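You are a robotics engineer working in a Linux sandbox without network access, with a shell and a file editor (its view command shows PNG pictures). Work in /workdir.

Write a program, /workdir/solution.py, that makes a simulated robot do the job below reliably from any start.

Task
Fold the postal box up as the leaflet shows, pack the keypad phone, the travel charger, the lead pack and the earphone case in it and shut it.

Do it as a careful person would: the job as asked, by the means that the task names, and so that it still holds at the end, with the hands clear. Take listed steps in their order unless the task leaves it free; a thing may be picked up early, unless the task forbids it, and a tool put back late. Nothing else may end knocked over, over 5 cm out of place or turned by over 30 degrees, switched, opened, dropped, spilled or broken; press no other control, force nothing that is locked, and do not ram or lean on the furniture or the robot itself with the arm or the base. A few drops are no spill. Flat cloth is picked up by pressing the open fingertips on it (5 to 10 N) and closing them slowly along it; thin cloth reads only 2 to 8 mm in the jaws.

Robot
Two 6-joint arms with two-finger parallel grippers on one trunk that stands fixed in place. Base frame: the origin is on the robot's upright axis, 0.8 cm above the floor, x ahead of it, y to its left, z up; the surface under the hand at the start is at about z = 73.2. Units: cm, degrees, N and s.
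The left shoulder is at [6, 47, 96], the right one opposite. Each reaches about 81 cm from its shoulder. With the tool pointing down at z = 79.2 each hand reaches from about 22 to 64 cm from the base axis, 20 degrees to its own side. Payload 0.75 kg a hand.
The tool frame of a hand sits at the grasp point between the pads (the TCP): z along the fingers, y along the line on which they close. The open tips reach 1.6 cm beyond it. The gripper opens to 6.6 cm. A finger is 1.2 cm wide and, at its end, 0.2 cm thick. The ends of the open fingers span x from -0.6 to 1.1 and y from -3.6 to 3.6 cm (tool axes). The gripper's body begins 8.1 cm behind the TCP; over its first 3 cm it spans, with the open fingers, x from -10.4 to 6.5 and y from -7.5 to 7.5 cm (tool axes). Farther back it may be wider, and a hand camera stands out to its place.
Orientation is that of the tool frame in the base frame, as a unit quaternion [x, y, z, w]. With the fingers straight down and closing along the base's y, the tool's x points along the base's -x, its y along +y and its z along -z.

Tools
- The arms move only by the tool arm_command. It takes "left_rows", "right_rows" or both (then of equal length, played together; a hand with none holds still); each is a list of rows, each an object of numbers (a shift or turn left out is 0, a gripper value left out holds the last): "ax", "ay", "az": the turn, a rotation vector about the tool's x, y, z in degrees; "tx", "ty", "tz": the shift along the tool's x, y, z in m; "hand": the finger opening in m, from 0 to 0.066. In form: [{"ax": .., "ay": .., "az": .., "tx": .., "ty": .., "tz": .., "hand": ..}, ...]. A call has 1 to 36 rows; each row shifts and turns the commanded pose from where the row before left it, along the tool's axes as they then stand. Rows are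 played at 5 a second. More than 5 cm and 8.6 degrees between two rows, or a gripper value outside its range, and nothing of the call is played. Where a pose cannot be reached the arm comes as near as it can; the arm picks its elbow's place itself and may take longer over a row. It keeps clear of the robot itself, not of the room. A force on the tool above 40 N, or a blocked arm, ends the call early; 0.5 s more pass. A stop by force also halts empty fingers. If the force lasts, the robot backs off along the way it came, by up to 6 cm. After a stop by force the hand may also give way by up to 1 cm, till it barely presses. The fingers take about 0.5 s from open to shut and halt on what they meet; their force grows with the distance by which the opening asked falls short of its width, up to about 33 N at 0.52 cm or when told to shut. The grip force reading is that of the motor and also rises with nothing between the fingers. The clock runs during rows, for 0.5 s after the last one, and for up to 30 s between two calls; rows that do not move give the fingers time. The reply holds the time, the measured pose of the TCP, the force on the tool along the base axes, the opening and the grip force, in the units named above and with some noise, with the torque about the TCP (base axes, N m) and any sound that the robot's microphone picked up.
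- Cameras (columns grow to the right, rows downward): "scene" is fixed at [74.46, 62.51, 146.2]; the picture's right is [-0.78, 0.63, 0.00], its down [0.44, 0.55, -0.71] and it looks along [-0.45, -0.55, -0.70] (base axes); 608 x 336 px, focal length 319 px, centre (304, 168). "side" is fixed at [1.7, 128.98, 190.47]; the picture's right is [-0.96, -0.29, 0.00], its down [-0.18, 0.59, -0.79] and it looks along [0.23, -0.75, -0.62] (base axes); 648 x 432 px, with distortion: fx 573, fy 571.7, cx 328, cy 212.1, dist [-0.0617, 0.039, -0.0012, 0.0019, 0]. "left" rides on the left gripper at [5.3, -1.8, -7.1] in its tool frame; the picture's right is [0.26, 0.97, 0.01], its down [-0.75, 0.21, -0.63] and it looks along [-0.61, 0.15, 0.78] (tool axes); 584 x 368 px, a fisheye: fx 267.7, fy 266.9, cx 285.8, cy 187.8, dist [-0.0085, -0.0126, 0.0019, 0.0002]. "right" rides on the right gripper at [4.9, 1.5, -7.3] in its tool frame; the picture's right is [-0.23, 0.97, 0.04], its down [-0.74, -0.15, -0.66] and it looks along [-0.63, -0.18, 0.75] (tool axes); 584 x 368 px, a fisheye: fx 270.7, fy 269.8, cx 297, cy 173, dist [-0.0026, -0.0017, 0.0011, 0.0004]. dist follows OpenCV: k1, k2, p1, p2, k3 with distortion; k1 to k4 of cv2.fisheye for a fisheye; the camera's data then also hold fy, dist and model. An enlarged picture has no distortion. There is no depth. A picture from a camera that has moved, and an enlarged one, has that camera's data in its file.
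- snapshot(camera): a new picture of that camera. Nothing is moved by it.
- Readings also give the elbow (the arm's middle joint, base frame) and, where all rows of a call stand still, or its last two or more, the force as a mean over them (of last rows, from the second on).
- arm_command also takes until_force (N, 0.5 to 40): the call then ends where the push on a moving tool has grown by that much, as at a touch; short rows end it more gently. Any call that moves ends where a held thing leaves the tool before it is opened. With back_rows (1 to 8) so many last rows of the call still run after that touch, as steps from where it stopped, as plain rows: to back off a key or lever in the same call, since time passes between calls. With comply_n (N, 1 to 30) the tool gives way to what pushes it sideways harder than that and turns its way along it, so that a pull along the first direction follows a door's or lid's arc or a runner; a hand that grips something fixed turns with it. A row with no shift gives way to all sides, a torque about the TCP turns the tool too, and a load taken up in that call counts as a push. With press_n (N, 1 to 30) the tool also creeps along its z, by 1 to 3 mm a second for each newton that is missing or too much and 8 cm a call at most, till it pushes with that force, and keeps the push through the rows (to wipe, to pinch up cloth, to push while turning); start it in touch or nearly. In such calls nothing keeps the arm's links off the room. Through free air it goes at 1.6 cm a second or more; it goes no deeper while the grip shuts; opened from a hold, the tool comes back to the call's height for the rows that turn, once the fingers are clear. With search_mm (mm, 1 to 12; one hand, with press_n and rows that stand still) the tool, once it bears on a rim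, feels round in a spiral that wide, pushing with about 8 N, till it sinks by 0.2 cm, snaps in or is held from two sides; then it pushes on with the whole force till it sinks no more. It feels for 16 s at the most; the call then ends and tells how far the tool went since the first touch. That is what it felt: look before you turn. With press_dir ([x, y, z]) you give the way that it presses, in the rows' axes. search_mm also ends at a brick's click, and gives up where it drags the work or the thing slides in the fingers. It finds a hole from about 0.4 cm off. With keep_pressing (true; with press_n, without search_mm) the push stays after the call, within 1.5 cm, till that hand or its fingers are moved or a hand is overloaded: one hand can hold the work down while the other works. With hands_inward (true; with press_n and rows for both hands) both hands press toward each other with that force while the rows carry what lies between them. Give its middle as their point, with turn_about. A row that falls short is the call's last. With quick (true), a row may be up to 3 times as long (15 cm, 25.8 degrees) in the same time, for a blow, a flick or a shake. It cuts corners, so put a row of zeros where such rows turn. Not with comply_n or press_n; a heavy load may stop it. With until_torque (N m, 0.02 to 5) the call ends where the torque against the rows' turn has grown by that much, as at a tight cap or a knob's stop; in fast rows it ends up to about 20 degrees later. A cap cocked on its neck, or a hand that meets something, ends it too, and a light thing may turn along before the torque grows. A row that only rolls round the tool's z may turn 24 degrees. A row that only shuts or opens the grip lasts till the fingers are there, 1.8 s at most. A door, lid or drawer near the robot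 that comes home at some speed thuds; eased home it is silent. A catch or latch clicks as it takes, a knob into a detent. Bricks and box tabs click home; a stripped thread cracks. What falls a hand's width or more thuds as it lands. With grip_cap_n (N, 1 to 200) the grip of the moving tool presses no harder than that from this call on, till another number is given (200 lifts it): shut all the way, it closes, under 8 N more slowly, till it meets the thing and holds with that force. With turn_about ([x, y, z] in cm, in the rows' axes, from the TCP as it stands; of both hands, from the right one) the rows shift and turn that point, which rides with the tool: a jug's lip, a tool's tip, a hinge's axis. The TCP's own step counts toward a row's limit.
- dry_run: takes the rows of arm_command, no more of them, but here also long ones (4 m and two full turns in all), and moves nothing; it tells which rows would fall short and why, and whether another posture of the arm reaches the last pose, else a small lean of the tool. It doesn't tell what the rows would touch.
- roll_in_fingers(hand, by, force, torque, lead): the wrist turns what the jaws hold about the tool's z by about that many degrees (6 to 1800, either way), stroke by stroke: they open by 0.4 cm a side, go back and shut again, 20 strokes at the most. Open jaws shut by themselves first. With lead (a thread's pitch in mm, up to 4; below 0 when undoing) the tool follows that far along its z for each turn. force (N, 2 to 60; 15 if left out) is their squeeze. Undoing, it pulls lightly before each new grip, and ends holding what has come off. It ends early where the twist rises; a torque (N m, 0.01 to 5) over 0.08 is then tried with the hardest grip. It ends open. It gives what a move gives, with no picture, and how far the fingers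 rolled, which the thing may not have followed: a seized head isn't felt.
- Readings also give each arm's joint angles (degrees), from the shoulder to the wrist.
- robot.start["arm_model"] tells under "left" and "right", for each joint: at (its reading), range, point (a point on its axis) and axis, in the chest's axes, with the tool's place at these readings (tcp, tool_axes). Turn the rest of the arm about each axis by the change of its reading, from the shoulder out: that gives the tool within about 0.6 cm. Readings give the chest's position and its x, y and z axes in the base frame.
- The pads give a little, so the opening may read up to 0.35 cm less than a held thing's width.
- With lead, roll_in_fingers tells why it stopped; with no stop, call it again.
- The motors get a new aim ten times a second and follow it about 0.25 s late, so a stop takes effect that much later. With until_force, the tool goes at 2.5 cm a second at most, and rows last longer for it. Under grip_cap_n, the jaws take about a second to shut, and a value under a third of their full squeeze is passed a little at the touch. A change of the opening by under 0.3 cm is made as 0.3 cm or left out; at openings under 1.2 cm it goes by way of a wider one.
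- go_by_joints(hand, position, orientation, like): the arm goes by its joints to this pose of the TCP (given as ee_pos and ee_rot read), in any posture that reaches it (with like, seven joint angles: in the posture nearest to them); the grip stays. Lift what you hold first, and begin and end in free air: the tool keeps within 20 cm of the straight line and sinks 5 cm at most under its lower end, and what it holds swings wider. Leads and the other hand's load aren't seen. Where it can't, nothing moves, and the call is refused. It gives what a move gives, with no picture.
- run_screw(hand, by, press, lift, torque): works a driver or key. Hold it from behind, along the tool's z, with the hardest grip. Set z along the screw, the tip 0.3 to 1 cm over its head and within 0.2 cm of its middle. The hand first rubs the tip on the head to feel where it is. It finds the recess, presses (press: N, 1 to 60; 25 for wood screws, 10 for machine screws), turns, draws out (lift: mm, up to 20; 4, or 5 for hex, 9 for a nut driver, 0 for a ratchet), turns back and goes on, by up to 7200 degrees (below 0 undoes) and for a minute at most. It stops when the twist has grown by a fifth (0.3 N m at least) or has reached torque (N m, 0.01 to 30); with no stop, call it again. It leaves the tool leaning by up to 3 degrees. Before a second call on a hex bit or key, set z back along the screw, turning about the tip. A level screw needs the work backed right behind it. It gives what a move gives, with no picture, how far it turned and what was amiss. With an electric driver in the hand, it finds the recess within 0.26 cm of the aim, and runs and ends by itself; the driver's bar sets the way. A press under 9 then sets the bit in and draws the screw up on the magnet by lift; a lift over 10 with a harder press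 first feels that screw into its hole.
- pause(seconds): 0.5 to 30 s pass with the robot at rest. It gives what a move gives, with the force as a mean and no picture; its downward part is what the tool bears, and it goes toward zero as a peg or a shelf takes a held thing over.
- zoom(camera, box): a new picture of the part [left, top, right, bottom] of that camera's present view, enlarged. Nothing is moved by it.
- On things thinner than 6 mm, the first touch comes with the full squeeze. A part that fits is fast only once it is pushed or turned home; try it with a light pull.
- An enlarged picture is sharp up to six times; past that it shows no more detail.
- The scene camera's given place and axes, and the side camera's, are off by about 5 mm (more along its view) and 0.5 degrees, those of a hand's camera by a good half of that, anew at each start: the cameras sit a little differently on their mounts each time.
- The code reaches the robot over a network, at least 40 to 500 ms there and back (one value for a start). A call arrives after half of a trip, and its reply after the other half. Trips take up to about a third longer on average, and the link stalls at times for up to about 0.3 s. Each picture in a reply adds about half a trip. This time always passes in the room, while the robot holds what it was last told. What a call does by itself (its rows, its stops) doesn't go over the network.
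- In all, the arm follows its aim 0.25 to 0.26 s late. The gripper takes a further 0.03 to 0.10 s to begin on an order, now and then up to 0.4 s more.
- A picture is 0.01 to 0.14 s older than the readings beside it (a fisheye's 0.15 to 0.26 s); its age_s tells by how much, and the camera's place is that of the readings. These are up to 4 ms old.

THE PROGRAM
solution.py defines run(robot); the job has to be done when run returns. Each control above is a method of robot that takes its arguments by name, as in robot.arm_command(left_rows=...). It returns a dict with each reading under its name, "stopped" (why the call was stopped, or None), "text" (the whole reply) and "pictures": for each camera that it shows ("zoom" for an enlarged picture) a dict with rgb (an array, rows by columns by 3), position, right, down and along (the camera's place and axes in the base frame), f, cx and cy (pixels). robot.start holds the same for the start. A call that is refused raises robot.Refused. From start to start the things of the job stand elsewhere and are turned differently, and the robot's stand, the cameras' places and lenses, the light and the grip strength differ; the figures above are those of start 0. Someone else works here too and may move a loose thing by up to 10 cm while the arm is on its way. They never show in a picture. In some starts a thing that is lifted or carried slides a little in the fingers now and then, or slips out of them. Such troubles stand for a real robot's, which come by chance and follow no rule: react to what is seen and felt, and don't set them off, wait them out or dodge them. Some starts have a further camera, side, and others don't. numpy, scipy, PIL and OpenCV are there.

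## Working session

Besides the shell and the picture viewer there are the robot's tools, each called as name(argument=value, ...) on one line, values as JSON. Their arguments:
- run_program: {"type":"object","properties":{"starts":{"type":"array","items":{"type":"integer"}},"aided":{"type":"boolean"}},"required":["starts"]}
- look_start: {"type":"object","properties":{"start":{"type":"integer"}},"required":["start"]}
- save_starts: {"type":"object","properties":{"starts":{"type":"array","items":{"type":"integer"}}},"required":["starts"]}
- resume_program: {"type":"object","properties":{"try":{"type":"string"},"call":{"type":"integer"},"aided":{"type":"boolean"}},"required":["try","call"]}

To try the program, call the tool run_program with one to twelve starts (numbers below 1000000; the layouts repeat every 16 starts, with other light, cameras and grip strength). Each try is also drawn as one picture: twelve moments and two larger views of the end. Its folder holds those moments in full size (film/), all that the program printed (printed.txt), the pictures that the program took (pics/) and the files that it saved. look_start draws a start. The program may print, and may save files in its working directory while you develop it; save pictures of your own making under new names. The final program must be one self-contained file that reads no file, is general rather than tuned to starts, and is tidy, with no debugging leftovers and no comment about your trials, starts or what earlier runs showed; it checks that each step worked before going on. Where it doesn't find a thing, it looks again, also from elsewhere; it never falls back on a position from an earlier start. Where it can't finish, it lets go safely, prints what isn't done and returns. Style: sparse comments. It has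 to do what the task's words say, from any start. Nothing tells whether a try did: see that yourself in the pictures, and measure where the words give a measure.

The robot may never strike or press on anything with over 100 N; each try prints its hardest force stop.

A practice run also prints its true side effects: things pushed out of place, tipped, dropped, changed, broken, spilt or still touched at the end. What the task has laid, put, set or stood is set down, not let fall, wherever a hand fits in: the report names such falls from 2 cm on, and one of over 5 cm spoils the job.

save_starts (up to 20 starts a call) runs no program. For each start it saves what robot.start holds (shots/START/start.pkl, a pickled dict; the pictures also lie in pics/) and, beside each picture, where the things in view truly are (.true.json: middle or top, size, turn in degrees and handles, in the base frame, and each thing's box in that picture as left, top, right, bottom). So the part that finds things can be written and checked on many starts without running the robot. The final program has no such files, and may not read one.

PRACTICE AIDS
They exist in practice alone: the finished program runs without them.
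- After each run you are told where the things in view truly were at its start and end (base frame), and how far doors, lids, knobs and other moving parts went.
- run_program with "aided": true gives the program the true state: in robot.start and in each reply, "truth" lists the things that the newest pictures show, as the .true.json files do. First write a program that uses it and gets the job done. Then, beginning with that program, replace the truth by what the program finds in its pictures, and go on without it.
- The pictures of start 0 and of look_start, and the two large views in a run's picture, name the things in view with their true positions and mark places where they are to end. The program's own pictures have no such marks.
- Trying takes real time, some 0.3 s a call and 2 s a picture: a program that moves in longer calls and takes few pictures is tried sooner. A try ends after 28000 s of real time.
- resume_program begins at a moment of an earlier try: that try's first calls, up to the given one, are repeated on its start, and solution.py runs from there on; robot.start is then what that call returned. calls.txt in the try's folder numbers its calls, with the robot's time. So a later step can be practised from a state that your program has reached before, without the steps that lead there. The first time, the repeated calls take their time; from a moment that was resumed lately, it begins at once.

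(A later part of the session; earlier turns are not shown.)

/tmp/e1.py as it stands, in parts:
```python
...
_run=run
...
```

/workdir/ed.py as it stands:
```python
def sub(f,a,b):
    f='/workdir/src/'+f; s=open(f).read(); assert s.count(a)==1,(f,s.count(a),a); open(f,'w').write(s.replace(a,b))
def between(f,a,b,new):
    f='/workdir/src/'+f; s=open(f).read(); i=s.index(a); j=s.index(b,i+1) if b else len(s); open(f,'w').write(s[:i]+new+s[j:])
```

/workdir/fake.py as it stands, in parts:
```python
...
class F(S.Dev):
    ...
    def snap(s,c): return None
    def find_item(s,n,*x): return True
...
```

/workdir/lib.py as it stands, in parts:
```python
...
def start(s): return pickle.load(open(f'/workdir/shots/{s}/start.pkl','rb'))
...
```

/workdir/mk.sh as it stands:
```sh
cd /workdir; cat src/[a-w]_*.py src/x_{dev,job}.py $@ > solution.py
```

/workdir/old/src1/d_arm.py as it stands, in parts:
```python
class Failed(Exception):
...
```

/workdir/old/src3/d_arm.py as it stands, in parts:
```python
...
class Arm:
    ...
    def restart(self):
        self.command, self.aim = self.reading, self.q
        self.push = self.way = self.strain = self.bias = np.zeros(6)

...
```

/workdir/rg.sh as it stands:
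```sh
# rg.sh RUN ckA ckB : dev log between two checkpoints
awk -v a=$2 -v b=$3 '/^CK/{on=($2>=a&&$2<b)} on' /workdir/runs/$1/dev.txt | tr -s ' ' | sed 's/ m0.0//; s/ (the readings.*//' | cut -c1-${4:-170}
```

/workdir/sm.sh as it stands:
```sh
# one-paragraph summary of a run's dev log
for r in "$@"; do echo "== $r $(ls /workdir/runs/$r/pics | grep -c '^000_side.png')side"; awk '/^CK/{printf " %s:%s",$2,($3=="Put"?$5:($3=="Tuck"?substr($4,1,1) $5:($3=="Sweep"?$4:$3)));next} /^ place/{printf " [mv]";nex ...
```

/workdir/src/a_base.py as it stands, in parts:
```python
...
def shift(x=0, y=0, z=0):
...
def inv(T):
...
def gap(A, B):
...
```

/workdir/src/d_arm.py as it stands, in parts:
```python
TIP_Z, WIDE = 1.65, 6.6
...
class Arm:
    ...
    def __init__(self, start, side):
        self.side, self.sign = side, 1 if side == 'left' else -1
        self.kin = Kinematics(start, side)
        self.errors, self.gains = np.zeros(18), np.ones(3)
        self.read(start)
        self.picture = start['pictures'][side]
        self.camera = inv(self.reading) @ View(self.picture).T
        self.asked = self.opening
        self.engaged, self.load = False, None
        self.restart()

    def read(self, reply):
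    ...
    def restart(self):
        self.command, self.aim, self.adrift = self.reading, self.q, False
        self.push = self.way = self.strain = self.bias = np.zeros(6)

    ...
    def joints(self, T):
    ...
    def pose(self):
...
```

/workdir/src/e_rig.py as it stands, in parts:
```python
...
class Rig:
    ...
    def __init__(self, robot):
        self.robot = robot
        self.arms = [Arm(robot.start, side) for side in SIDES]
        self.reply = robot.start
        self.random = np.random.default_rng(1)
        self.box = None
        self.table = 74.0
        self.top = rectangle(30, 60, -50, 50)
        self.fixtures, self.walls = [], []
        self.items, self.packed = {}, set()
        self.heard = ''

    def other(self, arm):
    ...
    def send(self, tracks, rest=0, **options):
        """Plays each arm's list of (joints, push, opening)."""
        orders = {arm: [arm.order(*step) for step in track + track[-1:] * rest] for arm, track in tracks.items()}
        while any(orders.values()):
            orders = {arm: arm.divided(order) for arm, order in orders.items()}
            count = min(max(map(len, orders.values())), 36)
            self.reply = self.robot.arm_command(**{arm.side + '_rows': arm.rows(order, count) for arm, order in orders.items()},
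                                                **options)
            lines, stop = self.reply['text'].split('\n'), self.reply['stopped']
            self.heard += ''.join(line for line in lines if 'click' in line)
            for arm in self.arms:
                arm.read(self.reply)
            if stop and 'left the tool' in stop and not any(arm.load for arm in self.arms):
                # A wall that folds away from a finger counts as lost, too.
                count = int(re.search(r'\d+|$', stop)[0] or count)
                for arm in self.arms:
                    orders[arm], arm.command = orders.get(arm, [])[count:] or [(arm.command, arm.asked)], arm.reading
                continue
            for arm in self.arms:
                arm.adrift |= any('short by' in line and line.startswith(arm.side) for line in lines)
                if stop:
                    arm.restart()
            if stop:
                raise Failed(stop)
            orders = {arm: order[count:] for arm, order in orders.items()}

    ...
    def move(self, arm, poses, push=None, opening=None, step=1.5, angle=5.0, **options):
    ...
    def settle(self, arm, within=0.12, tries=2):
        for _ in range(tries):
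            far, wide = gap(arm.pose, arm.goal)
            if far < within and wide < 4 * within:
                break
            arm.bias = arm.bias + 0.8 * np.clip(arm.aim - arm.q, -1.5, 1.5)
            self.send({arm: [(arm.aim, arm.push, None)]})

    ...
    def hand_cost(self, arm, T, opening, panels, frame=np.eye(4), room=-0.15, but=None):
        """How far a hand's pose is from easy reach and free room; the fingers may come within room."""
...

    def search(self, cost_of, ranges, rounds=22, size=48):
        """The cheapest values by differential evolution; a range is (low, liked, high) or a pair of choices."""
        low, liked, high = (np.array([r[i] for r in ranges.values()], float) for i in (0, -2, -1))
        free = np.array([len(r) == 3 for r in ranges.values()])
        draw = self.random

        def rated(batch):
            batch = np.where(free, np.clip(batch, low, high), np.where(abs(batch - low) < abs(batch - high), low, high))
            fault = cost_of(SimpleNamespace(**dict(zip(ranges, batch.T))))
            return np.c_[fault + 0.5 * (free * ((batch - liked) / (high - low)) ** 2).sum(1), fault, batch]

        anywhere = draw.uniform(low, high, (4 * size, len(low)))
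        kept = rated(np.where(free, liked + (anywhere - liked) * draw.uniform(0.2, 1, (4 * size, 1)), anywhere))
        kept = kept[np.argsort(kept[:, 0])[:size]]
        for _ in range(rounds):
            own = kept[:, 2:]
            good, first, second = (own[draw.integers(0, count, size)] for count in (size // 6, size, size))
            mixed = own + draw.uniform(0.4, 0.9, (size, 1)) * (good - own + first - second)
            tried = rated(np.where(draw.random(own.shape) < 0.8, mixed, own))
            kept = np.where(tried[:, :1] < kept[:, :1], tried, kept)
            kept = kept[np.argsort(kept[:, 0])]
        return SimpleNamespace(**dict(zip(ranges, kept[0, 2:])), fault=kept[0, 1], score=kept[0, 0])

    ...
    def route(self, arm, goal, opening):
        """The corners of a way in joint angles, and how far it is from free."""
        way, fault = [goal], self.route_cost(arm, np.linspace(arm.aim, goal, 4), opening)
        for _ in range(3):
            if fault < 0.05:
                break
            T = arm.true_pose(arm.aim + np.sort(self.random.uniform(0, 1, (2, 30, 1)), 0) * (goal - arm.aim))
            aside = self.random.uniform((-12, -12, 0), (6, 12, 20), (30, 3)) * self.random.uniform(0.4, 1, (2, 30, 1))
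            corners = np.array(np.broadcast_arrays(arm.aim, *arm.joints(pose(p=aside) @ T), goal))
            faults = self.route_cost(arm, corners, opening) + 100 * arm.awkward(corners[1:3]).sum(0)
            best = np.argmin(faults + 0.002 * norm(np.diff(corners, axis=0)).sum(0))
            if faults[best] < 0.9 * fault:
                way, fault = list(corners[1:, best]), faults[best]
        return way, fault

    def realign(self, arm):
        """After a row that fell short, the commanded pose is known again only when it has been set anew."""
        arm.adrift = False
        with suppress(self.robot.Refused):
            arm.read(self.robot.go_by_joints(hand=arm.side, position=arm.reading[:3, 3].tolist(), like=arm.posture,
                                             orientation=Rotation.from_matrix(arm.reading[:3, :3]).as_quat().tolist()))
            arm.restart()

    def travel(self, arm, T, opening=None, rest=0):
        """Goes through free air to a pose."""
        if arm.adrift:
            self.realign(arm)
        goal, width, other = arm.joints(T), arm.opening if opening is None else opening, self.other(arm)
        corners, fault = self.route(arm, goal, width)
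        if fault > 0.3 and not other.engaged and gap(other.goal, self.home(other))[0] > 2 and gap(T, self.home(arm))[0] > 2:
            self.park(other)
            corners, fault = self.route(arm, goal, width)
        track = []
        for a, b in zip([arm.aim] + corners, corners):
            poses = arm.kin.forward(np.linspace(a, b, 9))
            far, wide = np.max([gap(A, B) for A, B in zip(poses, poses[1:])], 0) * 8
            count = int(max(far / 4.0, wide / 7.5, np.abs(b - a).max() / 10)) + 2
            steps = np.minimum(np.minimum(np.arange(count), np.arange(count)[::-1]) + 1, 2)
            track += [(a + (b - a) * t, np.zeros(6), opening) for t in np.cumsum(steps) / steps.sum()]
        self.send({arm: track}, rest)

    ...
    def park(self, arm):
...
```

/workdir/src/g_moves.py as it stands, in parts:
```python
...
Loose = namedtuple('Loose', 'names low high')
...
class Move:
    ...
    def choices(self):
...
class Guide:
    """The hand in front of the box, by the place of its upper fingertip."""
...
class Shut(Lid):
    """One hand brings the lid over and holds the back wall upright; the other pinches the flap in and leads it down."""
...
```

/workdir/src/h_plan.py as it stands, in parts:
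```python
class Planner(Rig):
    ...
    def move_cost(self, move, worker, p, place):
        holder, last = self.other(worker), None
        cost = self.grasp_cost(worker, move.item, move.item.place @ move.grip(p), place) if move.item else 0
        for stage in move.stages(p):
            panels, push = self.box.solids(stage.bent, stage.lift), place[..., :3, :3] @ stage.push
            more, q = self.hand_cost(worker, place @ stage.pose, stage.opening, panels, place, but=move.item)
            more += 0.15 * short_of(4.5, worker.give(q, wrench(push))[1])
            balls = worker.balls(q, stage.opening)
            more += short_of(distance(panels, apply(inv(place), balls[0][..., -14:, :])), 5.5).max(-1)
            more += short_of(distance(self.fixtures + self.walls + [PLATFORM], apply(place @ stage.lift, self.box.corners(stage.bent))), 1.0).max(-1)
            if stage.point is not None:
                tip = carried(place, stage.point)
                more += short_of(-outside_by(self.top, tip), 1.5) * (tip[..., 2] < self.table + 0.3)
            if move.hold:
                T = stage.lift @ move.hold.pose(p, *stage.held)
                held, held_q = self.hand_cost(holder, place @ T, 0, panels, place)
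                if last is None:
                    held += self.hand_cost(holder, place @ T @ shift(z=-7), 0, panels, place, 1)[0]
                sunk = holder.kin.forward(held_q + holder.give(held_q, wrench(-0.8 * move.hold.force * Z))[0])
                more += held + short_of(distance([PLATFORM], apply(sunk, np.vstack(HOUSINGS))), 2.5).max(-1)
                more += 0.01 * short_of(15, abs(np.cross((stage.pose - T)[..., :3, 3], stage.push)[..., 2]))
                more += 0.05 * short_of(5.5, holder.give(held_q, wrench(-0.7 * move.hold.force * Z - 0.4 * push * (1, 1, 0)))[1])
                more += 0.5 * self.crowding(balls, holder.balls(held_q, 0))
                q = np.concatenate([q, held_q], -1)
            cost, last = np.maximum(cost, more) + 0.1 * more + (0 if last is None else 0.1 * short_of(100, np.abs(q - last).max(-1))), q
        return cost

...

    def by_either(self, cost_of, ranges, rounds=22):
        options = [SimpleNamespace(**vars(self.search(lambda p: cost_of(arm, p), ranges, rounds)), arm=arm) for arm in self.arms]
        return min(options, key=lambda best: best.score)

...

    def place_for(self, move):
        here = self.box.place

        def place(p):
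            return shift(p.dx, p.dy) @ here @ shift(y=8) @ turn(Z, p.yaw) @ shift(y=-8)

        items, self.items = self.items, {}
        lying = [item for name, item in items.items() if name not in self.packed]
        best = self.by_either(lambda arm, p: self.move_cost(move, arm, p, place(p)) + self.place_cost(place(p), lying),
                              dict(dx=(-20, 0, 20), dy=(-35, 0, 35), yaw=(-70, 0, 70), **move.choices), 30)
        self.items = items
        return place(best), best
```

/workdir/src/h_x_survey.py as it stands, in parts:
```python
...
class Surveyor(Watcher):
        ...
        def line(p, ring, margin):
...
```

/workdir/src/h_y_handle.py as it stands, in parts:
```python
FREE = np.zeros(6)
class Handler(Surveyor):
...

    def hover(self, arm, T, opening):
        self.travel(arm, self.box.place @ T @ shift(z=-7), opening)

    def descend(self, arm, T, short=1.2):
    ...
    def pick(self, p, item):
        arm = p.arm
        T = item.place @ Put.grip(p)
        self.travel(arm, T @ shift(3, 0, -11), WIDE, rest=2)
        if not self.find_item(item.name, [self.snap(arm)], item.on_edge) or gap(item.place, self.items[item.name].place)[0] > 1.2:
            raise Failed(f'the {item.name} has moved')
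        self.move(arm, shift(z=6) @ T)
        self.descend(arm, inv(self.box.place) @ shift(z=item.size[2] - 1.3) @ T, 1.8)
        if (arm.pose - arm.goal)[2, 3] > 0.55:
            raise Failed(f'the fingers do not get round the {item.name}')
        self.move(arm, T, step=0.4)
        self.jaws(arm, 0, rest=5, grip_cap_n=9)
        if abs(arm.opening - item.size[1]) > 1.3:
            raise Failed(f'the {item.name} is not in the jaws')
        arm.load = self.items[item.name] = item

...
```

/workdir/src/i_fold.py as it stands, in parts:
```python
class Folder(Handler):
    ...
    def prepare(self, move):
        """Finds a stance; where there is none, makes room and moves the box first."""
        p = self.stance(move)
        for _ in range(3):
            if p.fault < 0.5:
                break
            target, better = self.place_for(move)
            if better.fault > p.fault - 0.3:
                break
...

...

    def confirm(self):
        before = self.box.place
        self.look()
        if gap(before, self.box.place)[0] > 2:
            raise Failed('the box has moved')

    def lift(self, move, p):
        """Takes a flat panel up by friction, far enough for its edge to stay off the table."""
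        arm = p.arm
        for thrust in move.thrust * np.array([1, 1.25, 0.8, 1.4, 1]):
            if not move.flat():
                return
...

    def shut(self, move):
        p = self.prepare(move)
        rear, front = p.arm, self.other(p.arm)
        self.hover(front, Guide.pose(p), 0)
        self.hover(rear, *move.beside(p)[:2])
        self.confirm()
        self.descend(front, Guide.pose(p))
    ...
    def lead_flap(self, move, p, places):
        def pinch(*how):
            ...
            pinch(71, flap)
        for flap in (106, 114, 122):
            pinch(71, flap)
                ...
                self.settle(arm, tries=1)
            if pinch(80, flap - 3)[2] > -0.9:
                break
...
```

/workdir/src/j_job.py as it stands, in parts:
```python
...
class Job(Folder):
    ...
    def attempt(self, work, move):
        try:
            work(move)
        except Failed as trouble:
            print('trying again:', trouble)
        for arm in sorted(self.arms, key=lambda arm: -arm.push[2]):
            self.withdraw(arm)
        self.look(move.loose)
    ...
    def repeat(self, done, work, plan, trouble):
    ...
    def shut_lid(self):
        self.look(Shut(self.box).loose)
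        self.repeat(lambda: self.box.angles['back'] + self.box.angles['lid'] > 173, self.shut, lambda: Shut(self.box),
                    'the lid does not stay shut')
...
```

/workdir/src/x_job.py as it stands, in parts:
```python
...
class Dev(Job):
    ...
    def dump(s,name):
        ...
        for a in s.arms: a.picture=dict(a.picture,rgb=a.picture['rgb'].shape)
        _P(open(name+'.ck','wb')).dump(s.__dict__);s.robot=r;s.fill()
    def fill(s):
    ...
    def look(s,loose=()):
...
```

```bash
cd /workdir && bash sm.sh 087_start107 | cut -c1-400; bash rg.sh 087_start107 395 465 130 | grep -v "^ \. 4[01]" 
```

```text
== 087_start107 1side
 64:side-... 110:side+ [mv]...... 208:fear+.. 235:bear-.. 263:bear+.. 288:fear- [mv].... 339:side+.. 367:side-.. 395:Roll... 464:Roll.. 508:wing- [mv]..... 575:wing+ [mv]..... 643:flap... 684:Lid... 728:case {the fingers do not get round the earphone case}. 744:case {the fingers do not get round the earphone case}. 760:case {the fingers do not get round the earphone case}. 776:case {the fingers do
CK 395 Roll front 163 t=609
 plan along=-1.0 pitch=-11.5 lean=-32.6 last_lean=-36.1 spin=0.0 hx=-1.5 hy=5.8 hturn=96.3 hlean=-6.5 hpitch=23.6 fault=0.1 score=
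 look 407 [36.9 -2.5] 177.0 d0.05 ag0.89 
 look 418 [36.9 -2.6] 177.0 d0.06 ag0.90 front=7/8 rim=1/1 inner=1/0
 . 423 front 13/11 rim 3/1 inner 3/-0 e [-0.1 -0.2 -0.5] w 0.0 box [-0.1 0. 0. ] -1 0 
 . 424 front 25/20 rim 7/10 inner 7/8 e [-0.1 -0.3 -0.1] w 0.0 m1.5 box [-0.1 0.1 0. ] -1 0 
 . 425 front 45/37 rim 7/18 inner 7/14 e [-0.2 0.4 0.5] w 0.94 m2.0 box [-0.1 0.1 0. ] -1 0 
 . 426 front 64/62 rim 7/13 inner 7/7 e [-0.2 0. 0.1] w 3.25 m0.8 box [-0.1 0.1 0. ] -1 0 
 . 427 front 84/81 rim 7/11 inner 7/5 e [-0.2 -0.1 -0. ] w 3.93 m0.7 box [-0.1 0.1 0. ] -1 0 
 . 428 front 93/91 rim 18/18 inner 7/9 e [ 0. -0.1 -0.3] w 3.85 m0.9 box [-0.1 0.1 0. ] -1 0 
 . 429 front 93/91 rim 38/36 inner 7/10 e [ 0. -0.1 -0.2] w 3.9 m0.9 box [-0.1 0.1 0. ] -1 0 
 . 430 front 93/91 rim 58/59 inner 7/10 e [ 0. -0.1 -0.2] w 3.95 m0.8 box [-0.1 0.1 0. ] -1 0 
 . 431 front 93/91 rim 63/62 inner 7/10 e [-0. -0.2 -0.1] w 3.98 m0.3 box [-0.1 0.1 0. ] -1 0 
 . 432 front 90/91 rim 83/72 inner 2/9 e [0.1 0.4 0.2] w 3.64 box [-0.1 0.1 0. ] -1 0 
 . 433 front 90/91 rim 91/78 inner 21/24 e [0. 0.4 0.4] w 3.3 m0.9 box [-0.1 0.1 0. ] -1 0 
 . 434 front 90/90 rim 92/97 inner 52/50 e [ 0.5 0.3 -0.7] w 3.35 m2.7 box [-0.1 0.2 0. ] -1 0 
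 . 435 front 90/90 rim 92/97 inner 58/49 e [ 0.4 0.5 -0. ] w 4.11 m-0.1 box [-0.1 0.2 0. ] -1 0 
 . 437 front 90/90 rim 72/88 inner 108/60 e [-0.4 -0.1 -0.1] w 3.82 box [-1. -1.5 0.1] 0 0 
 . 440 front 90/52 rim 72/55 inner 108/30 e [-0.2 -0.1 -0.5] w 4.81 box [-1. 0.9 0.1] 0 0 
 . 442 front 90/91 rim 84/25 inner 96/16 e [-0.4 0.5 0.8] w 0.94 m10.0 box [-0.8 0.6 0. ] -2 0 
 . 444 front 90/70 rim 72/36 inner 108/24 e [-0.5 -0.2 -0.3] w 1.92 box [-0.7 1.1 0.1] -4 0 
 . 446 front 90/91 rim 84/26 inner 96/19 e [-0.3 -0. 0.3] w 1.14 m14.0 box [-0.9 0.2 0. ] -3 0 
 . 448 front 90/68 rim 72/32 inner 108/23 e [-0.2 -0. -0.4] w 2.24 box [-0.6 1.4 0.1] -4 1 
 . 450 front 90/91 rim 84/24 inner 96/19 e [-0.1 0.2 0. ] w 1.17 m18.0 box [-0.8 0.5 0. ] -3 0 
 . 452 front 90/66 rim 72/32 inner 108/23 e [-0.3 -0.1 -0.4] w 2.26 box [-0.7 1.3 0.1] -3 0 
 . 454 front 90/91 rim 84/25 inner 96/20 e [-0.1 0.1 0.1] w 1.14 m20.0 box [-0.8 0.4 0. ] -3 0 
 . 456 front 90/68 rim 72/31 inner 108/23 e [-0.3 -0.1 -0.5] w 2.24 box [-0.4 1.3 0.1] -5 0 
 . 457 front 90/56 rim 92/31 inner 56/23 e [-0.4 -0.2 -0.1] w 3.64 box [-0.5 2.6 0.1] -5 0 
 look 464 [36.9 -5.7] 174.0 d0.12 ag0.90 front=54/52 rim=13/31! inner=42/24! front ear+=90/85!
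CK 464 Roll front 163 t=720
 plan along=0.5 pitch=-15.1 lean=-32.0 last_lean=-36.8 spin=0.0 hx=0.8 hy=5.2 hturn=140.7 hlean=16.0 hpitch=27.8 fault=0.1 score=0
 look 476 [36.9 -5.9] 174.0 d0.04 ag0.89 inner=42/24! rim=13/31! front ear+=90/85!
 . 481 front 59/58 rim 15/40 inner 44/29 e [0.9 0.8 0.2] w 4.03 box [0. 0. 0.] -1 0 
 . 482 front 71/65 rim 19/44 inner 48/30 e [0.8 0.3 0. ] w 4.03 m-1.1 box [0. 0. 0.] -1 0 
 . 483 front 91/78 rim 19/51 inner 48/33 e [ 0.5 0. -0.2] w 4.03 m-1.7 box [0. 0.1 0. ] -1 0 
 . 484 front 93/79 rim 22/52 inner 48/34 e [ 0.3 -0.1 -0.1] w 4.03 m-2.2 box [0. 0.1 0. ] -1 0 
 . 485 front 90/90 rim 83/50 inner 2/34 e [0.4 0.4 0.4] w 3.85 box [0. 0.1 0. ] -1 0 
 . 486 front 90/89 rim 91/73 inner 21/47 e [ 0.7 0.3 -0.2] w 3.25 m1.4 box [0. 0.1 0. ] -1 0 
 . 487 front 90/88 rim 92/90 inner 52/56 e [ 0.7 0.1 -0.3] w 3.28 m0.7 box [0. 0.1 0. ] -1 0 
 . 488 front 90/90 rim 92/83 inner 58/69 e [ 0.4 0.2 -0. ] w 3.69 m-0.4 box [0. 0.1 0. ] -1 0 
 . 490 front 90/90 rim 72/68 inner 108/107 e [-1. -0.6 0.1] w 1.85 box [-1.3 -1. 0.2] -1 1 
 . 493 front 90/89 rim 72/71 inner 108/98 e [-0.2 0. -0.3] w 2.31 box [-0.7 -0.6 0.5] 0 3 
 . 495 front 90/90 rim 84/79 inner 96/101 e [-0.2 0.1 -0.9] w 2.13 m10.0 box [-0.8 0.2 0.1] 1 0 
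 . 497 front 90/90 rim 72/78 inner 108/101 e [-0.3 -0.1 -0.3] w 3.2 box [-0.9 0. 0.1] 0 0 
 . 499 front 90/90 rim 84/80 inner 96/101 e [-0.3 0. -0.2] w 1.9 m14.0 box [-1. -0.1 0. ] 0 0 CLICK
 . 501 front 90/90 rim 92/78 inner 56/101 e [-0.2 -0.1 -0.1] w 3.64 box [-1. -0.1 0.1] 0 0 CLICK
 look 508 [37.8 -6.1] 175.0 d0.10 ag0.84 front=91/90 rim=56/78! inner=82/101!
DONE roll_front_wall 508 t=791
```

```bash
cd /workdir && python3 - <<'E'
exec(open('/workdir/ed.py').read())
sub('d_arm.py',"        self.engaged, self.load = False, None\n","        self.engaged, self.load, self.drift = False, None, 0\n")
sub('d_arm.py',"        self.command, self.aim, self.adrift = self.reading, self.q, False\n","        self.command, self.aim = self.reading, self.q\n")
sub('e_rig.py',"""                arm.read(self.reply)
""","""                arm.read(self.reply)
                short = stop or any('short by' in line and line.startswith(arm.side) for line in lines)
                arm.drift += 1 if short else 0.002 * (arm in orders)
""")
sub('e_rig.py',"""            for arm in self.arms:
                arm.adrift |= any('short by' in line and line.startswith(arm.side) for line in lines)
                if stop:
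                    arm.restart()
            if stop:
                raise Failed(stop)
""","""            if stop:
                for arm in self.arms:
                    arm.restart()
                raise Failed(stop)
""")
sub('e_rig.py',"""            arm.bias = arm.bias + 0.8 * np.clip(arm.aim - arm.q, -1.5, 1.5)
""","""            miss = np.clip(arm.aim - arm.q, -1.5, 1.5)
            arm.bias, arm.way = arm.bias + 0.65 * miss, np.clip(arm.way + miss / 0.15, -1, 1)
""")
between('e_rig.py',"    def realign(","    def travel(",'''    def realign(self, arm):
        """The robot's commanded pose drifts from the one reckoned here, most where a row falls short; this sets it anew."""
        with suppress(self.robot.Refused):
            arm.read(self.robot.go_by_joints(hand=arm.side, position=arm.reading[:3, 3].tolist(), like=arm.posture,
                                             orientation=Rotation.from_matrix(arm.reading[:3, :3]).as_quat().tolist()))
            arm.restart()
            arm.drift = 0

''')
sub('e_rig.py',"""        if arm.adrift:
            self.realign(arm)
        goal, width, other = arm.joints(T), arm.opening if opening is None else opening, self.other(arm)
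""","""        goal, width, other = arm.joints(T), arm.opening if opening is None else opening, self.other(arm)
        if arm.drift >= 1 and not other.engaged:
            self.realign(arm)
""")
sub('e_rig.py',"def search(self, cost_of, ranges, rounds=22, size=48):","def search(self, cost_of, ranges, rounds=22, size=48, hint=None):")
sub('e_rig.py',"""        kept = rated(np.where(free, liked + (anywhere - liked) * draw.uniform(0.2, 1, (4 * size, 1)), anywhere))
""","""        batch = np.where(free, liked + (anywhere - liked) * draw.uniform(0.2, 1, (4 * size, 1)), anywhere)
        batch[0] = [getattr(hint, name, value) for name, value in zip(ranges, liked)]
        kept = rated(batch)
""")
sub('e_rig.py',"        self.heard = ''\n","        self.heard, self.baffled = '', False\n")
between('h_plan.py',"    def by_either(","    def place_for(",'''    def by_either(self, cost_of, ranges, rounds=22, hint=None):
        options = [SimpleNamespace(**vars(self.search(lambda p: cost_of(arm, p), ranges, rounds, hint=hint)), arm=arm) for arm in self.arms]
        return min(options, key=lambda best: best.score)

    def stance(self, move, hint=None):
        """After a failure, other values are liked than before."""
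        ranges = {name: (r[0], self.random.triangular(*r), r[2]) if self.baffled and r[2:] else r for name, r in move.choices.items()}
        return self.by_either(lambda arm, p: self.move_cost(move, arm, p, self.box.place), ranges, hint=hint)

''')
sub('h_plan.py',"""                    held += self.hand_cost(holder, place @ T @ shift(z=-7), 0, panels, place, 1)[0]
""","""                    held += sum(self.hand_cost(holder, place @ T @ shift(z=-back), 0, panels, place, 0.9)[0] for back in (2, 7))
""")
sub('h_y_handle.py',"""    def hover(self, arm, T, opening):
""","""    def gather(self):
        for arm in self.arms:
            if arm.drift > 0.01 and not any(each.engaged for each in self.arms):
                self.realign(arm)
                if arm.drift > 0.2:
                    self.park(arm)
                    self.realign(arm)

    def hover(self, arm, T, opening):
        self.gather()
""")
between('h_y_handle.py',"        self.travel(arm, T @ shift(3, 0, -11)","        self.move(arm, T, step=0.4)",'''        self.gather()
        self.travel(arm, T @ shift(3, 0, -11), WIDE, rest=2)
        if not self.find_item(item.name, [self.snap(arm)], item.on_edge) or gap(item.place, self.items[item.name].place)[0] > 1.2:
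            raise Failed(f'the {item.name} has moved')
        for T in T @ shift(y=[0, 0.5, -0.5]):
            arm.bias = FREE
            self.move(arm, shift(z=item.size[2] + 3) @ T)
            self.descend(arm, inv(self.box.place) @ shift(z=item.size[2] - 1.3) @ T, 1.8)
            self.settle(arm, 0.5, 1)
            if (arm.pose - arm.goal)[2, 3] < 0.55:
                break
        else:
            raise Failed(f'the fingers do not get round the {item.name}')
''')
sub('i_fold.py',"""        for _ in range(3):
            if p.fault < 0.5:
                break
""","""        for _ in range(3):
            p = self.stance(move, p) if p.fault > 0.3 else p
            if p.fault < 0.5:
                break
""")
sub('i_fold.py',"""            p = self.stance(move)
        if p.fault > 4""","""            p = self.stance(move, better)
        if p.fault > 4""")
between('i_fold.py',"    def confirm(","    def lift(",'''    def confirm(self):
        """Looks whether the box is still in its place; a hand that has gone to look comes back."""
        before, waiting = self.box.place, [(arm, arm.goal, arm.asked) for arm in self.arms]
        self.look()
        if gap(before, self.box.place)[0] > 2:
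            raise Failed('the box has moved')
        for arm, T, opening in waiting:
            if gap(arm.goal, T)[0] > 1:
                self.travel(arm, T, opening)

''')
sub('i_fold.py',"""        self.hover(front, Guide.pose(p), 0)
""","""        self.hover(front, Guide.pose(p), 0)
        front.engaged = True
""")
sub('i_fold.py',"for flap in (106, 114, 122):","for flap in (101, 110, 119):")
sub('i_fold.py',"pinch(80, flap - 3)","pinch(80, flap - 1)")
sub('j_job.py',"""            work(move)
        except Failed as trouble:
""","""            work(move)
            self.baffled = False
        except Failed as trouble:
            self.baffled = True
""")
sub('j_job.py',"""        self.look(Shut(self.box).loose)
        self.repeat(lambda: self.box.angles['back'] + self.box.angles['lid'] > 173,""","""        self.look([Loose([name], self.box.angles[name] - 14, self.box.angles[name] + 14) for name in ('back', 'lid')])
        self.repeat(lambda: self.box.angles['back'] + self.box.angles['lid'] > 175,""")
E
bash rg.sh 087_start109 1033 1200 150 | cut -c1-130; bash rg.sh 087_start97 1000 2000 150 | grep -A30 Shut
```

```text
CK 1033 Shut back 152 t=1796
 plan along=-0.0 pitch=-0.0 lean=-62.0 spin=180.0 hpitch=-0.1 hspin=180.0 fault=0.0 score=0.0 right
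 look 1040 [39.8 2.1] -169.0 d0.17 ag0.89 
 . 1048 back 45/46 lid 11/10 flap 66 e [-0.1 0.2 0.2] w 6.57 box [-0.1 -0.1 0. ] 0 0 
 . 1049 back 65/62 lid 11/13 flap 66 e [ 0.1 0.2 -0. ] w 6.55 m0.1 box [-0.1 -0.1 0. ] 0 0 
 . 1050 back 84/80 lid 11/16 flap 66 e [0.2 0.1 0.2] w 6.55 m0.4 box [-0.1 -0.1 0. ] 0 0 
 . 1051 back 90/90 lid 24/20 flap 66 e [0.1 0.3 0.1] w 6.57 m0.5 box [-0.1 -0.1 0. ] 0 0 
 . 1052 back 90/91 lid 43/34 flap nan e [ 1.2 -1.1 -0.3] w 6.55 m1.0 box [-0.1 -2.7 0. ] 1 0 
 . 1053 back 90/91 lid 62/41 flap 66 e [ 0.6 -0.6 0.5] w 6.53 m0.4 box [-0.6 -2.9 0. ] 2 0 
 . 1054 back 90/91 lid 62/41 flap 66 e [ 0.6 -0.6 0.5] w 6.55 m1.4 box [-0.6 -2.9 0. ] 2 0 
 . 1055 back 90/91 lid 62/41 flap 66 e [ 0.5 -0.6 0.5] w 6.57 m2.5 box [-0.6 -2.9 0. ] 2 0 
 . 1056 flap 61 e [-0.4 -0.8 -0.9] w 2.21 box [-1.1 -1.9 0.2] 3 1 
 . 1057 flap 62 e [-0.2 -0.3 -1. ] w 2.19 box [-1. -2.2 0.2] 3 1 
 . 1064 back 90/60 lid 71/20 flap 75/nan flap nan e [ 0. -0.2 -0.5] w 5.05 box [-0.8 -8.4 0. ] -2 0 
 . 1065 back 90/64 lid 71/22 flap 92/nan flap nan e [ 0.4 0. -0.4] w 4.54 box [-0.7 -8.5 0. ] -3 0 
 . 1066 back 90/67 lid 71/23 flap 106/nan flap nan e [ 0.6 0.4 -0.2] w 3.94 box [-0.6 -8.6 0. ] -3 0 
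 . 1070 back 90/63 lid 80/23 flap 103/nan flap nan e [0.1 0.2 0.4] w 3.94 box [-0.6 -8.6 0. ] -3 0 
 . 1071 back 90/52 lid 83/23 flap 70/nan flap nan e [-0.1 -0.8 -0.4] w 4.35 box [-0.6 -8.6 0. ] -3 0 
 . 1072 back 90/52 lid 84/23 flap 40/nan flap nan e [-0.2 -0.8 -0.3] w 5.44 box [-0.6 -8.6 0. ] -3 0 
 . 1073 back 90/52 lid 88/23 flap 35/nan flap nan e [-0.1 -0.7 -0.3] w 6.45 box [-0.6 -8.6 0. ] -3 0 
 . 1074 back 90/52 lid 91/23 flap 35/nan flap nan e [-0. -0.7 -0.3] w 6.45 box [-0.6 -8.6 0. ] -3 0 
 . 1075 back 90/52 lid 89/23 flap 35/nan flap nan e [-0.3 -0.6 -0.1] w 6.45 box [-0.6 -8.6 0. ] -3 0 
 look 1082 [38.8 10.5] -172.0 d0.17 ag0.78 back=46/46 lid=21/21 flap=88/62!
CK 1082 Shut back 152 t=1886
 plan along=0.0 pitch=-0.1 lean=-62.0 spin=180.0 hpitch=-0.1 hspin=180.0 fault=0.0 score=0.0 right
 look 1089 [38.8 10.5] -172.0 d0.09 ag0.78 flap=88/62!
 . 1098 back 56/56 lid 21/22 flap 62 e [0. 0.1 0.1] w 6.57 box [ 0.1 -0.1 0. ] 0 0 
 . 1099 back 76/73 lid 21/27 flap 62 e [ 0.1 -0.1 -0. ] w 6.57 m0.1 box [ 0.1 -0.1 0. ] 0 0 
 . 1100 back 90/86 lid 27/34 flap 62 e [ 0. -0. 0.2] w 6.58 m-0.0 box [ 0.1 -0.1 0. ] 0 0 
 . 1101 back 90/90 lid 47/47 flap 62 e [ 1.5 -1.3 0. ] w 6.57 m0.1 box [ 0.8 -1.6 0. ] -4 0 
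 . 1102 back 90/91 lid 62/46 flap 66 e [ 1.1 -1.5 0.9] w 6.57 m0.1 box [ 0.5 -2.7 0. ] -2 0 
 . 1103 back 90/91 lid 62/46 flap 66 e [ 1.1 -1.5 0.9] w 6.58 m1.8 box [ 0.5 -2.7 0. ] -2 0 
 . 1104 back 90/90 lid 62/46 flap 66 e [ 1.1 -1.5 0.9] w 6.6 m3.8 box [ 0.5 -2.7 0. ] -2 0 
 . 1105 flap 61 e [-0.4 -0.1 -0.1] w 1.88 box [ 0.1 -1. 0.1] -2 0 
 . 1106 flap 61 e [-0.4 -0.1 -0.1] w 1.83 box [ 0. -1.1 0. ] -1 0 
 . 1115 back 90/63 lid 71/37 flap 75/111 flap 111 e [-0.1 -0.2 0.1] w 5.08 box [-0. -7.9 0. ] 1 0 
 . 1116 back 90/63 lid 71/41 flap 92/97 flap 97 e [-0. -0.3 0.1] w 4.49 box [-0. -7.9 0. ] 1 0 
 . 1117 back 90/64 lid 71/41 flap 106/92 flap 92 e [0.1 0.1 0.3] w 3.99 box [-0. -7.9 0. ] 1 0 
 . 1122 back 90/60 lid 80/56 flap 103/104 flap 104 e [ 0.1 0. -0.1] w 3.99 box [-0. -7.9 0. ] 1 0 
 . 1123 back 90/44 lid 83/64 flap 70/132 flap 132 e [-0.1 -0.7 -0.7] w 4.29 box [-0. -7.9 0. ] 1 0 
 . 1124 back 90/55 lid 84/44 flap 40/nan flap nan e [-0. -0.8 -0.7] w 5.49 box [-0. -8. 0.] 1 0 
 . 1125 back 90/57 lid 88/40 flap 35/nan flap nan e [ 0.2 -0.5 -0.6] w 6.5 box [-0. -8. 0.] 1 0 
 . 1126 back 90/57 lid 91/40 flap 35/nan flap nan e [ 0.2 -0.6 -0.6] w 6.48 box [-0. -8. 0.] 1 0 
 . 1127 back 90/58 lid 89/40 flap 35/nan flap nan e [ 0.2 -0.5 -0.5] w 6.5 box [-0. -8. 0.] 1 0 
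 look 1134 [37.8 18.3] -171.0 d0.26 ag0.80 back=49/48 lid=32/33 flap=88/74!
CK 1134 Shut back 152 t=1972
 plan along=0.0 pitch=-0.0 lean=-62.0 spin=180.0 hpitch=0.1 hspin=180.0 fault=0.0 score=0.0 right
 look 1140 [37.9 18.4] -171.0 d0.18 ag0.78 flap=88/74!
 . 1149 back 58/60 lid 32/34 flap 74 e [ 0.1 -0.4 -0.1] w 4.67 box [ 0.1 -0.1 0. ] 1 0 
 . 1150 back 77/74 lid 32/40 flap 74 e [-0.1 -0.1 -0.2] w 4.67 m-0.4 box [ 0.1 -0.1 0. ] 1 0 
 . 1151 back 90/90 lid 38/42 flap 74 e [ 0.2 -0.5 -0.1] w 6.6 m-0.7 box [-0.1 -0.5 0.1] 1 0 
 . 1152 back 90/91 lid 57/57 flap 74 e [ 0.1 -0.5 -0. ] w 6.6 m-0.8 box [-0.1 -0.6 0. ] 1 0 
 . 1153 back 90/91 lid 62/61 flap 74 e [ 0.1 -0.4 -0.1] w 6.6 m-0.9 box [-0.1 -0.6 0. ] 1 0 
 . 1154 flap 74 e [-0.6 -0.4 0.1] w 0.0 box [-0.2 -0.5 0. ] 1 0 
 . 1155 flap 74 e [-0.2 -0.1 0. ] w 0.0 box [-0.2 -0.6 0. ] 1 0 
 . 1160 back 90/91 lid 71/72 flap 75/74 flap 74 e [-0. -0.3 -0.3] w 5.1 box [-0.4 -0.8 0. ] 1 0 
 . 1161 back 90/90 lid 71/73 flap 92/89 flap 89 e [-0.2 -0.3 -0.2] w 4.51 box [-0.4 -0.8 0. ] 1 0 
 . 1162 back 90/90 lid 71/73 flap 106/109 flap 109 e [-0.2 -0.3 -0.2] w 3.94 box [-0.4 -0.8 0. ] 1 0 
 . 1167 back 90/88 lid 80/82 flap 103/108 flap 108 e [0.1 0.1 0.3] w 3.96 box [-0.3 -0.9 0. ] 1 0 
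 . 1168 back 90/88 lid 83/85 flap 70/92 flap 92 e [ 0.4 0.1 -0.1] w 4.37 box [-0.2 -0.8 0. ] 2 0 
 . 1169 back 90/88 lid 84/86 flap 40/92 flap 92 e [ 0.5 0.1 -0.1] w 5.49 box [-0.2 -0.8 0. ] 2 0 
 . 1170 back 90/87 lid 88/89 flap 35/90 flap 90 e [0.4 0.5 0.4] w 6.53 box [-0.2 -0.8 0. ] 2 0 
 . 1171 back 90/87 lid 91/89 flap 35/90 flap 90 e [0.3 0.5 1.1] w 6.5 box [-0.2 -0.8 0. ] 2 0 
 . 1172 back 90/87 lid 89/89 flap 35/90 flap 90 e [0.4 0.5 0.7] w 6.51 box [-0.2 -0.8 0. ] 2 0 
 look 1179 [38. 19.1] -170.0 d0.13 ag0.87 back=88/87 lid=87/89
DONE shut_lid 1179 t=2042
```

```bash
cd /workdir && python3 - <<'E'
exec(open('/workdir/ed.py').read())
sub('i_fold.py',"""    def shut(self, move):
""","""    def shut(self, move):
        self.box.angles['flap'] = min(self.box.angles['flap'], 70)
""")
E
for d in shots/* runs/0[678]*; do [ -f $d/pics/000_scene.png ] && [ ! -f $d/pics/000_side.png ] && echo -n "$d "; done; echo; ls shots; cat fake.py | head -50; sed -i 's/^        s.fill()$/        s.fill();s.__dict__.setdefault("baffled",False);[(a.__dict__.setdefault("drift",.1),a.__dict__.setdefault("posture",[*a.q[:2],0,*a.q[2:]])) for a in s.arms]/' src/x_job.py; grep -n baffled src/x_job.py
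```

```text
0
1
10
11
12
13
14
15
16
17
18
19
2
20
21
22
23
24
25
26
27
28
29
3
30
31
32
33
34
35
36
37
38
39
4
48
49
5
50
51
52
53
54
55
56
57
58
59
6
60
61
62
63
7
8
9
# offline planning test: python fake.py START...  (ideal arms, no contacts, no pictures)
import os;os.environ['OMP_NUM_THREADS']=os.environ['OPENBLAS_NUM_THREADS']='1'
import sys,pickle,os,numpy as np,traceback,time,json,glob
os.makedirs('/tmp/fk',exist_ok=True);os.chdir('/tmp/fk')
sys.path.insert(0,'/workdir');import solution as S
exec(open('/workdir/old/x_world.py').read(),S.__dict__)
class Fake:
    class Refused(Exception): pass
    def __init__(s,st): s.start=pickle.load(open(f'/workdir/shots/{st}/start.pkl','rb'));s.n=0;s.truth={};s.st=st
class F(S.Dev):
    rows=0
    def send(self,tracks,rest=0,**o):
        self.robot.n+=1
        for arm,track in tracks.items():
            od=arm.divided([arm.order(*step) for step in track]);self.rows+=len(od)
            for row in arm.rows(od,len(od)): assert np.isfinite(list(row.values())).all()
            Q=np.array([arm.q]+[t[0] for t in track]);lo,hi=arm.kin.limits.T
            if np.abs(np.diff(Q,axis=0)).max()>30 or (Q[1:]<lo-1).any() or (Q[1:]>hi+1).any(): print('   LIMIT',[f.name for f in traceback.extract_stack()[-5:-1]],np.abs(np.diff(Q,axis=0)).max().round(),np.maximum(lo-Q,Q-hi).max(0).clip(0).round())
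            arm.q=arm.aim;arm.opening=4.4 if o.get('grip_cap_n')==9 or arm.load and arm.asked==0 else arm.asked
    def dump(s,n): pass
    def look(s,loose=None):
        for k in [n for g in loose or () for n in g.names]:
            s.box.angles[k]=max(s.box.angles[k],S.set_after(s.lastbent.get(k,0))+(3 if k[:4] in('wing','side') else 0),63*(loose[0].low==83))
    def note(s,arm,stage,more=0):
        for k,v in (stage.bent or {}).items(): s.lastbent[k]=max(s.lastbent.get(k,0),v)
        s.heard='click'
    def overview(s): return []
    def snap(s,c): return None
    def find_item(s,n,*x): return True
    def locate(s,n): return s.items[n]
    def survey(s):
        s.lastbent={};S.world(s,s.robot.st);a,b=s.top[:2];d=S.unit(b-a);m=a+d*(0-a[1])/d[1];n=np.array([-d[1],d[0]]);s.top=np.array([m-d*58,m+d*58,m+d*58+n*70,m-d*58+n*70])
        for f in glob.glob(f'/workdir/shots/{s.robot.st}/pics/000_*.true.json'):
            T=json.load(open(f))
            for t in T if isinstance(T,list) else T['things']:
                if t['name'] in S.ITEMS: s.items[t['name']]=S.Item(t['name'],S.shift(*t['centre'][:2],s.table)@S.turn(S.Z,t['yaw']+90),[t['size'][i] for i in (1,0,2)])
        r=Fake(s.robot.st);K=S.Job(r);V=[S.Sight(r.start['pictures'][c.side],c,K.arms) for c in K.stands+K.arms];K.find_blank(V);K.find_leaflet(V);K.find_top(V);s.top,s.walls=K.top,K.walls
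        for a in s.arms: s.park(a)
for st in sys.argv[1:]:
    t0=time.time();print('=====',st);J=F(Fake(int(st)))
    try: J.go()
    except Exception: traceback.print_exc(limit=-3,file=sys.stdout)
    print('END',st,J.step,'cpu %.0f'%(time.time()-t0),'calls',J.robot.n,'rows',J.rows,flush=True)
30:        s.fill();s.__dict__.setdefault("baffled",False);[(a.__dict__.setdefault("drift",.1),a.__dict__.setdefault("posture",[*a.q[:2],0,*a.q[2:]])) for a in s.arms]
```

```bash
cd /workdir && sed -i 's/^    def dump(s,n): pass/    def dump(s,n): pass\n    def realign(s,a): a.drift=0/' fake.py && cat > /tmp/m.py <<'E'
def main(robot):
    global Job
    Job=Dev;_run(robot)
E
cat > /tmp/ns.py <<'E'
def main(robot):
    global Job
    robot.start={**robot.start,'pictures':{k:v for k,v in robot.start['pictures'].items() if k!='side'}}
    Job=Dev;_run(robot)
E
bash mk.sh /tmp/ns.py; (python3 fake.py 14 > /tmp/f14.txt &  python3 fake.py 15 > /tmp/f15.txt; wait); for f in /tmp/f14.txt /tmp/f15.txt; do grep -c place $f; grep -v "^ plan\|^CK\|^DONE\|^ place\|^ transfer" $f; grep -o "fault=[0-9.]*" $f | tr '\n' ' ' | sed 's/fault=//g'; done
```

```text
6
===== 14
END 14 shut_lid cpu 155 calls 394 rows 3471
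0.2 0.0 0.2 0.0 0.0 0.0 0.0 0.2 0.0 0.4 0.0 0.0 0.0 0.0 0.0 0.0 0.0 0.0 0.0 0.0 0.0 14
===== 15
trying again: the hands find no room
END 15 shut_lid cpu 344 calls 447 rows 3743
0.0 0.2 0.0 0.0 0.0 0.0 0.2 0.1 0.0 0.1 0.0 0.0 0.0 0.0 0.0 0.0 0.0 0.0 0.0 0.0 
```

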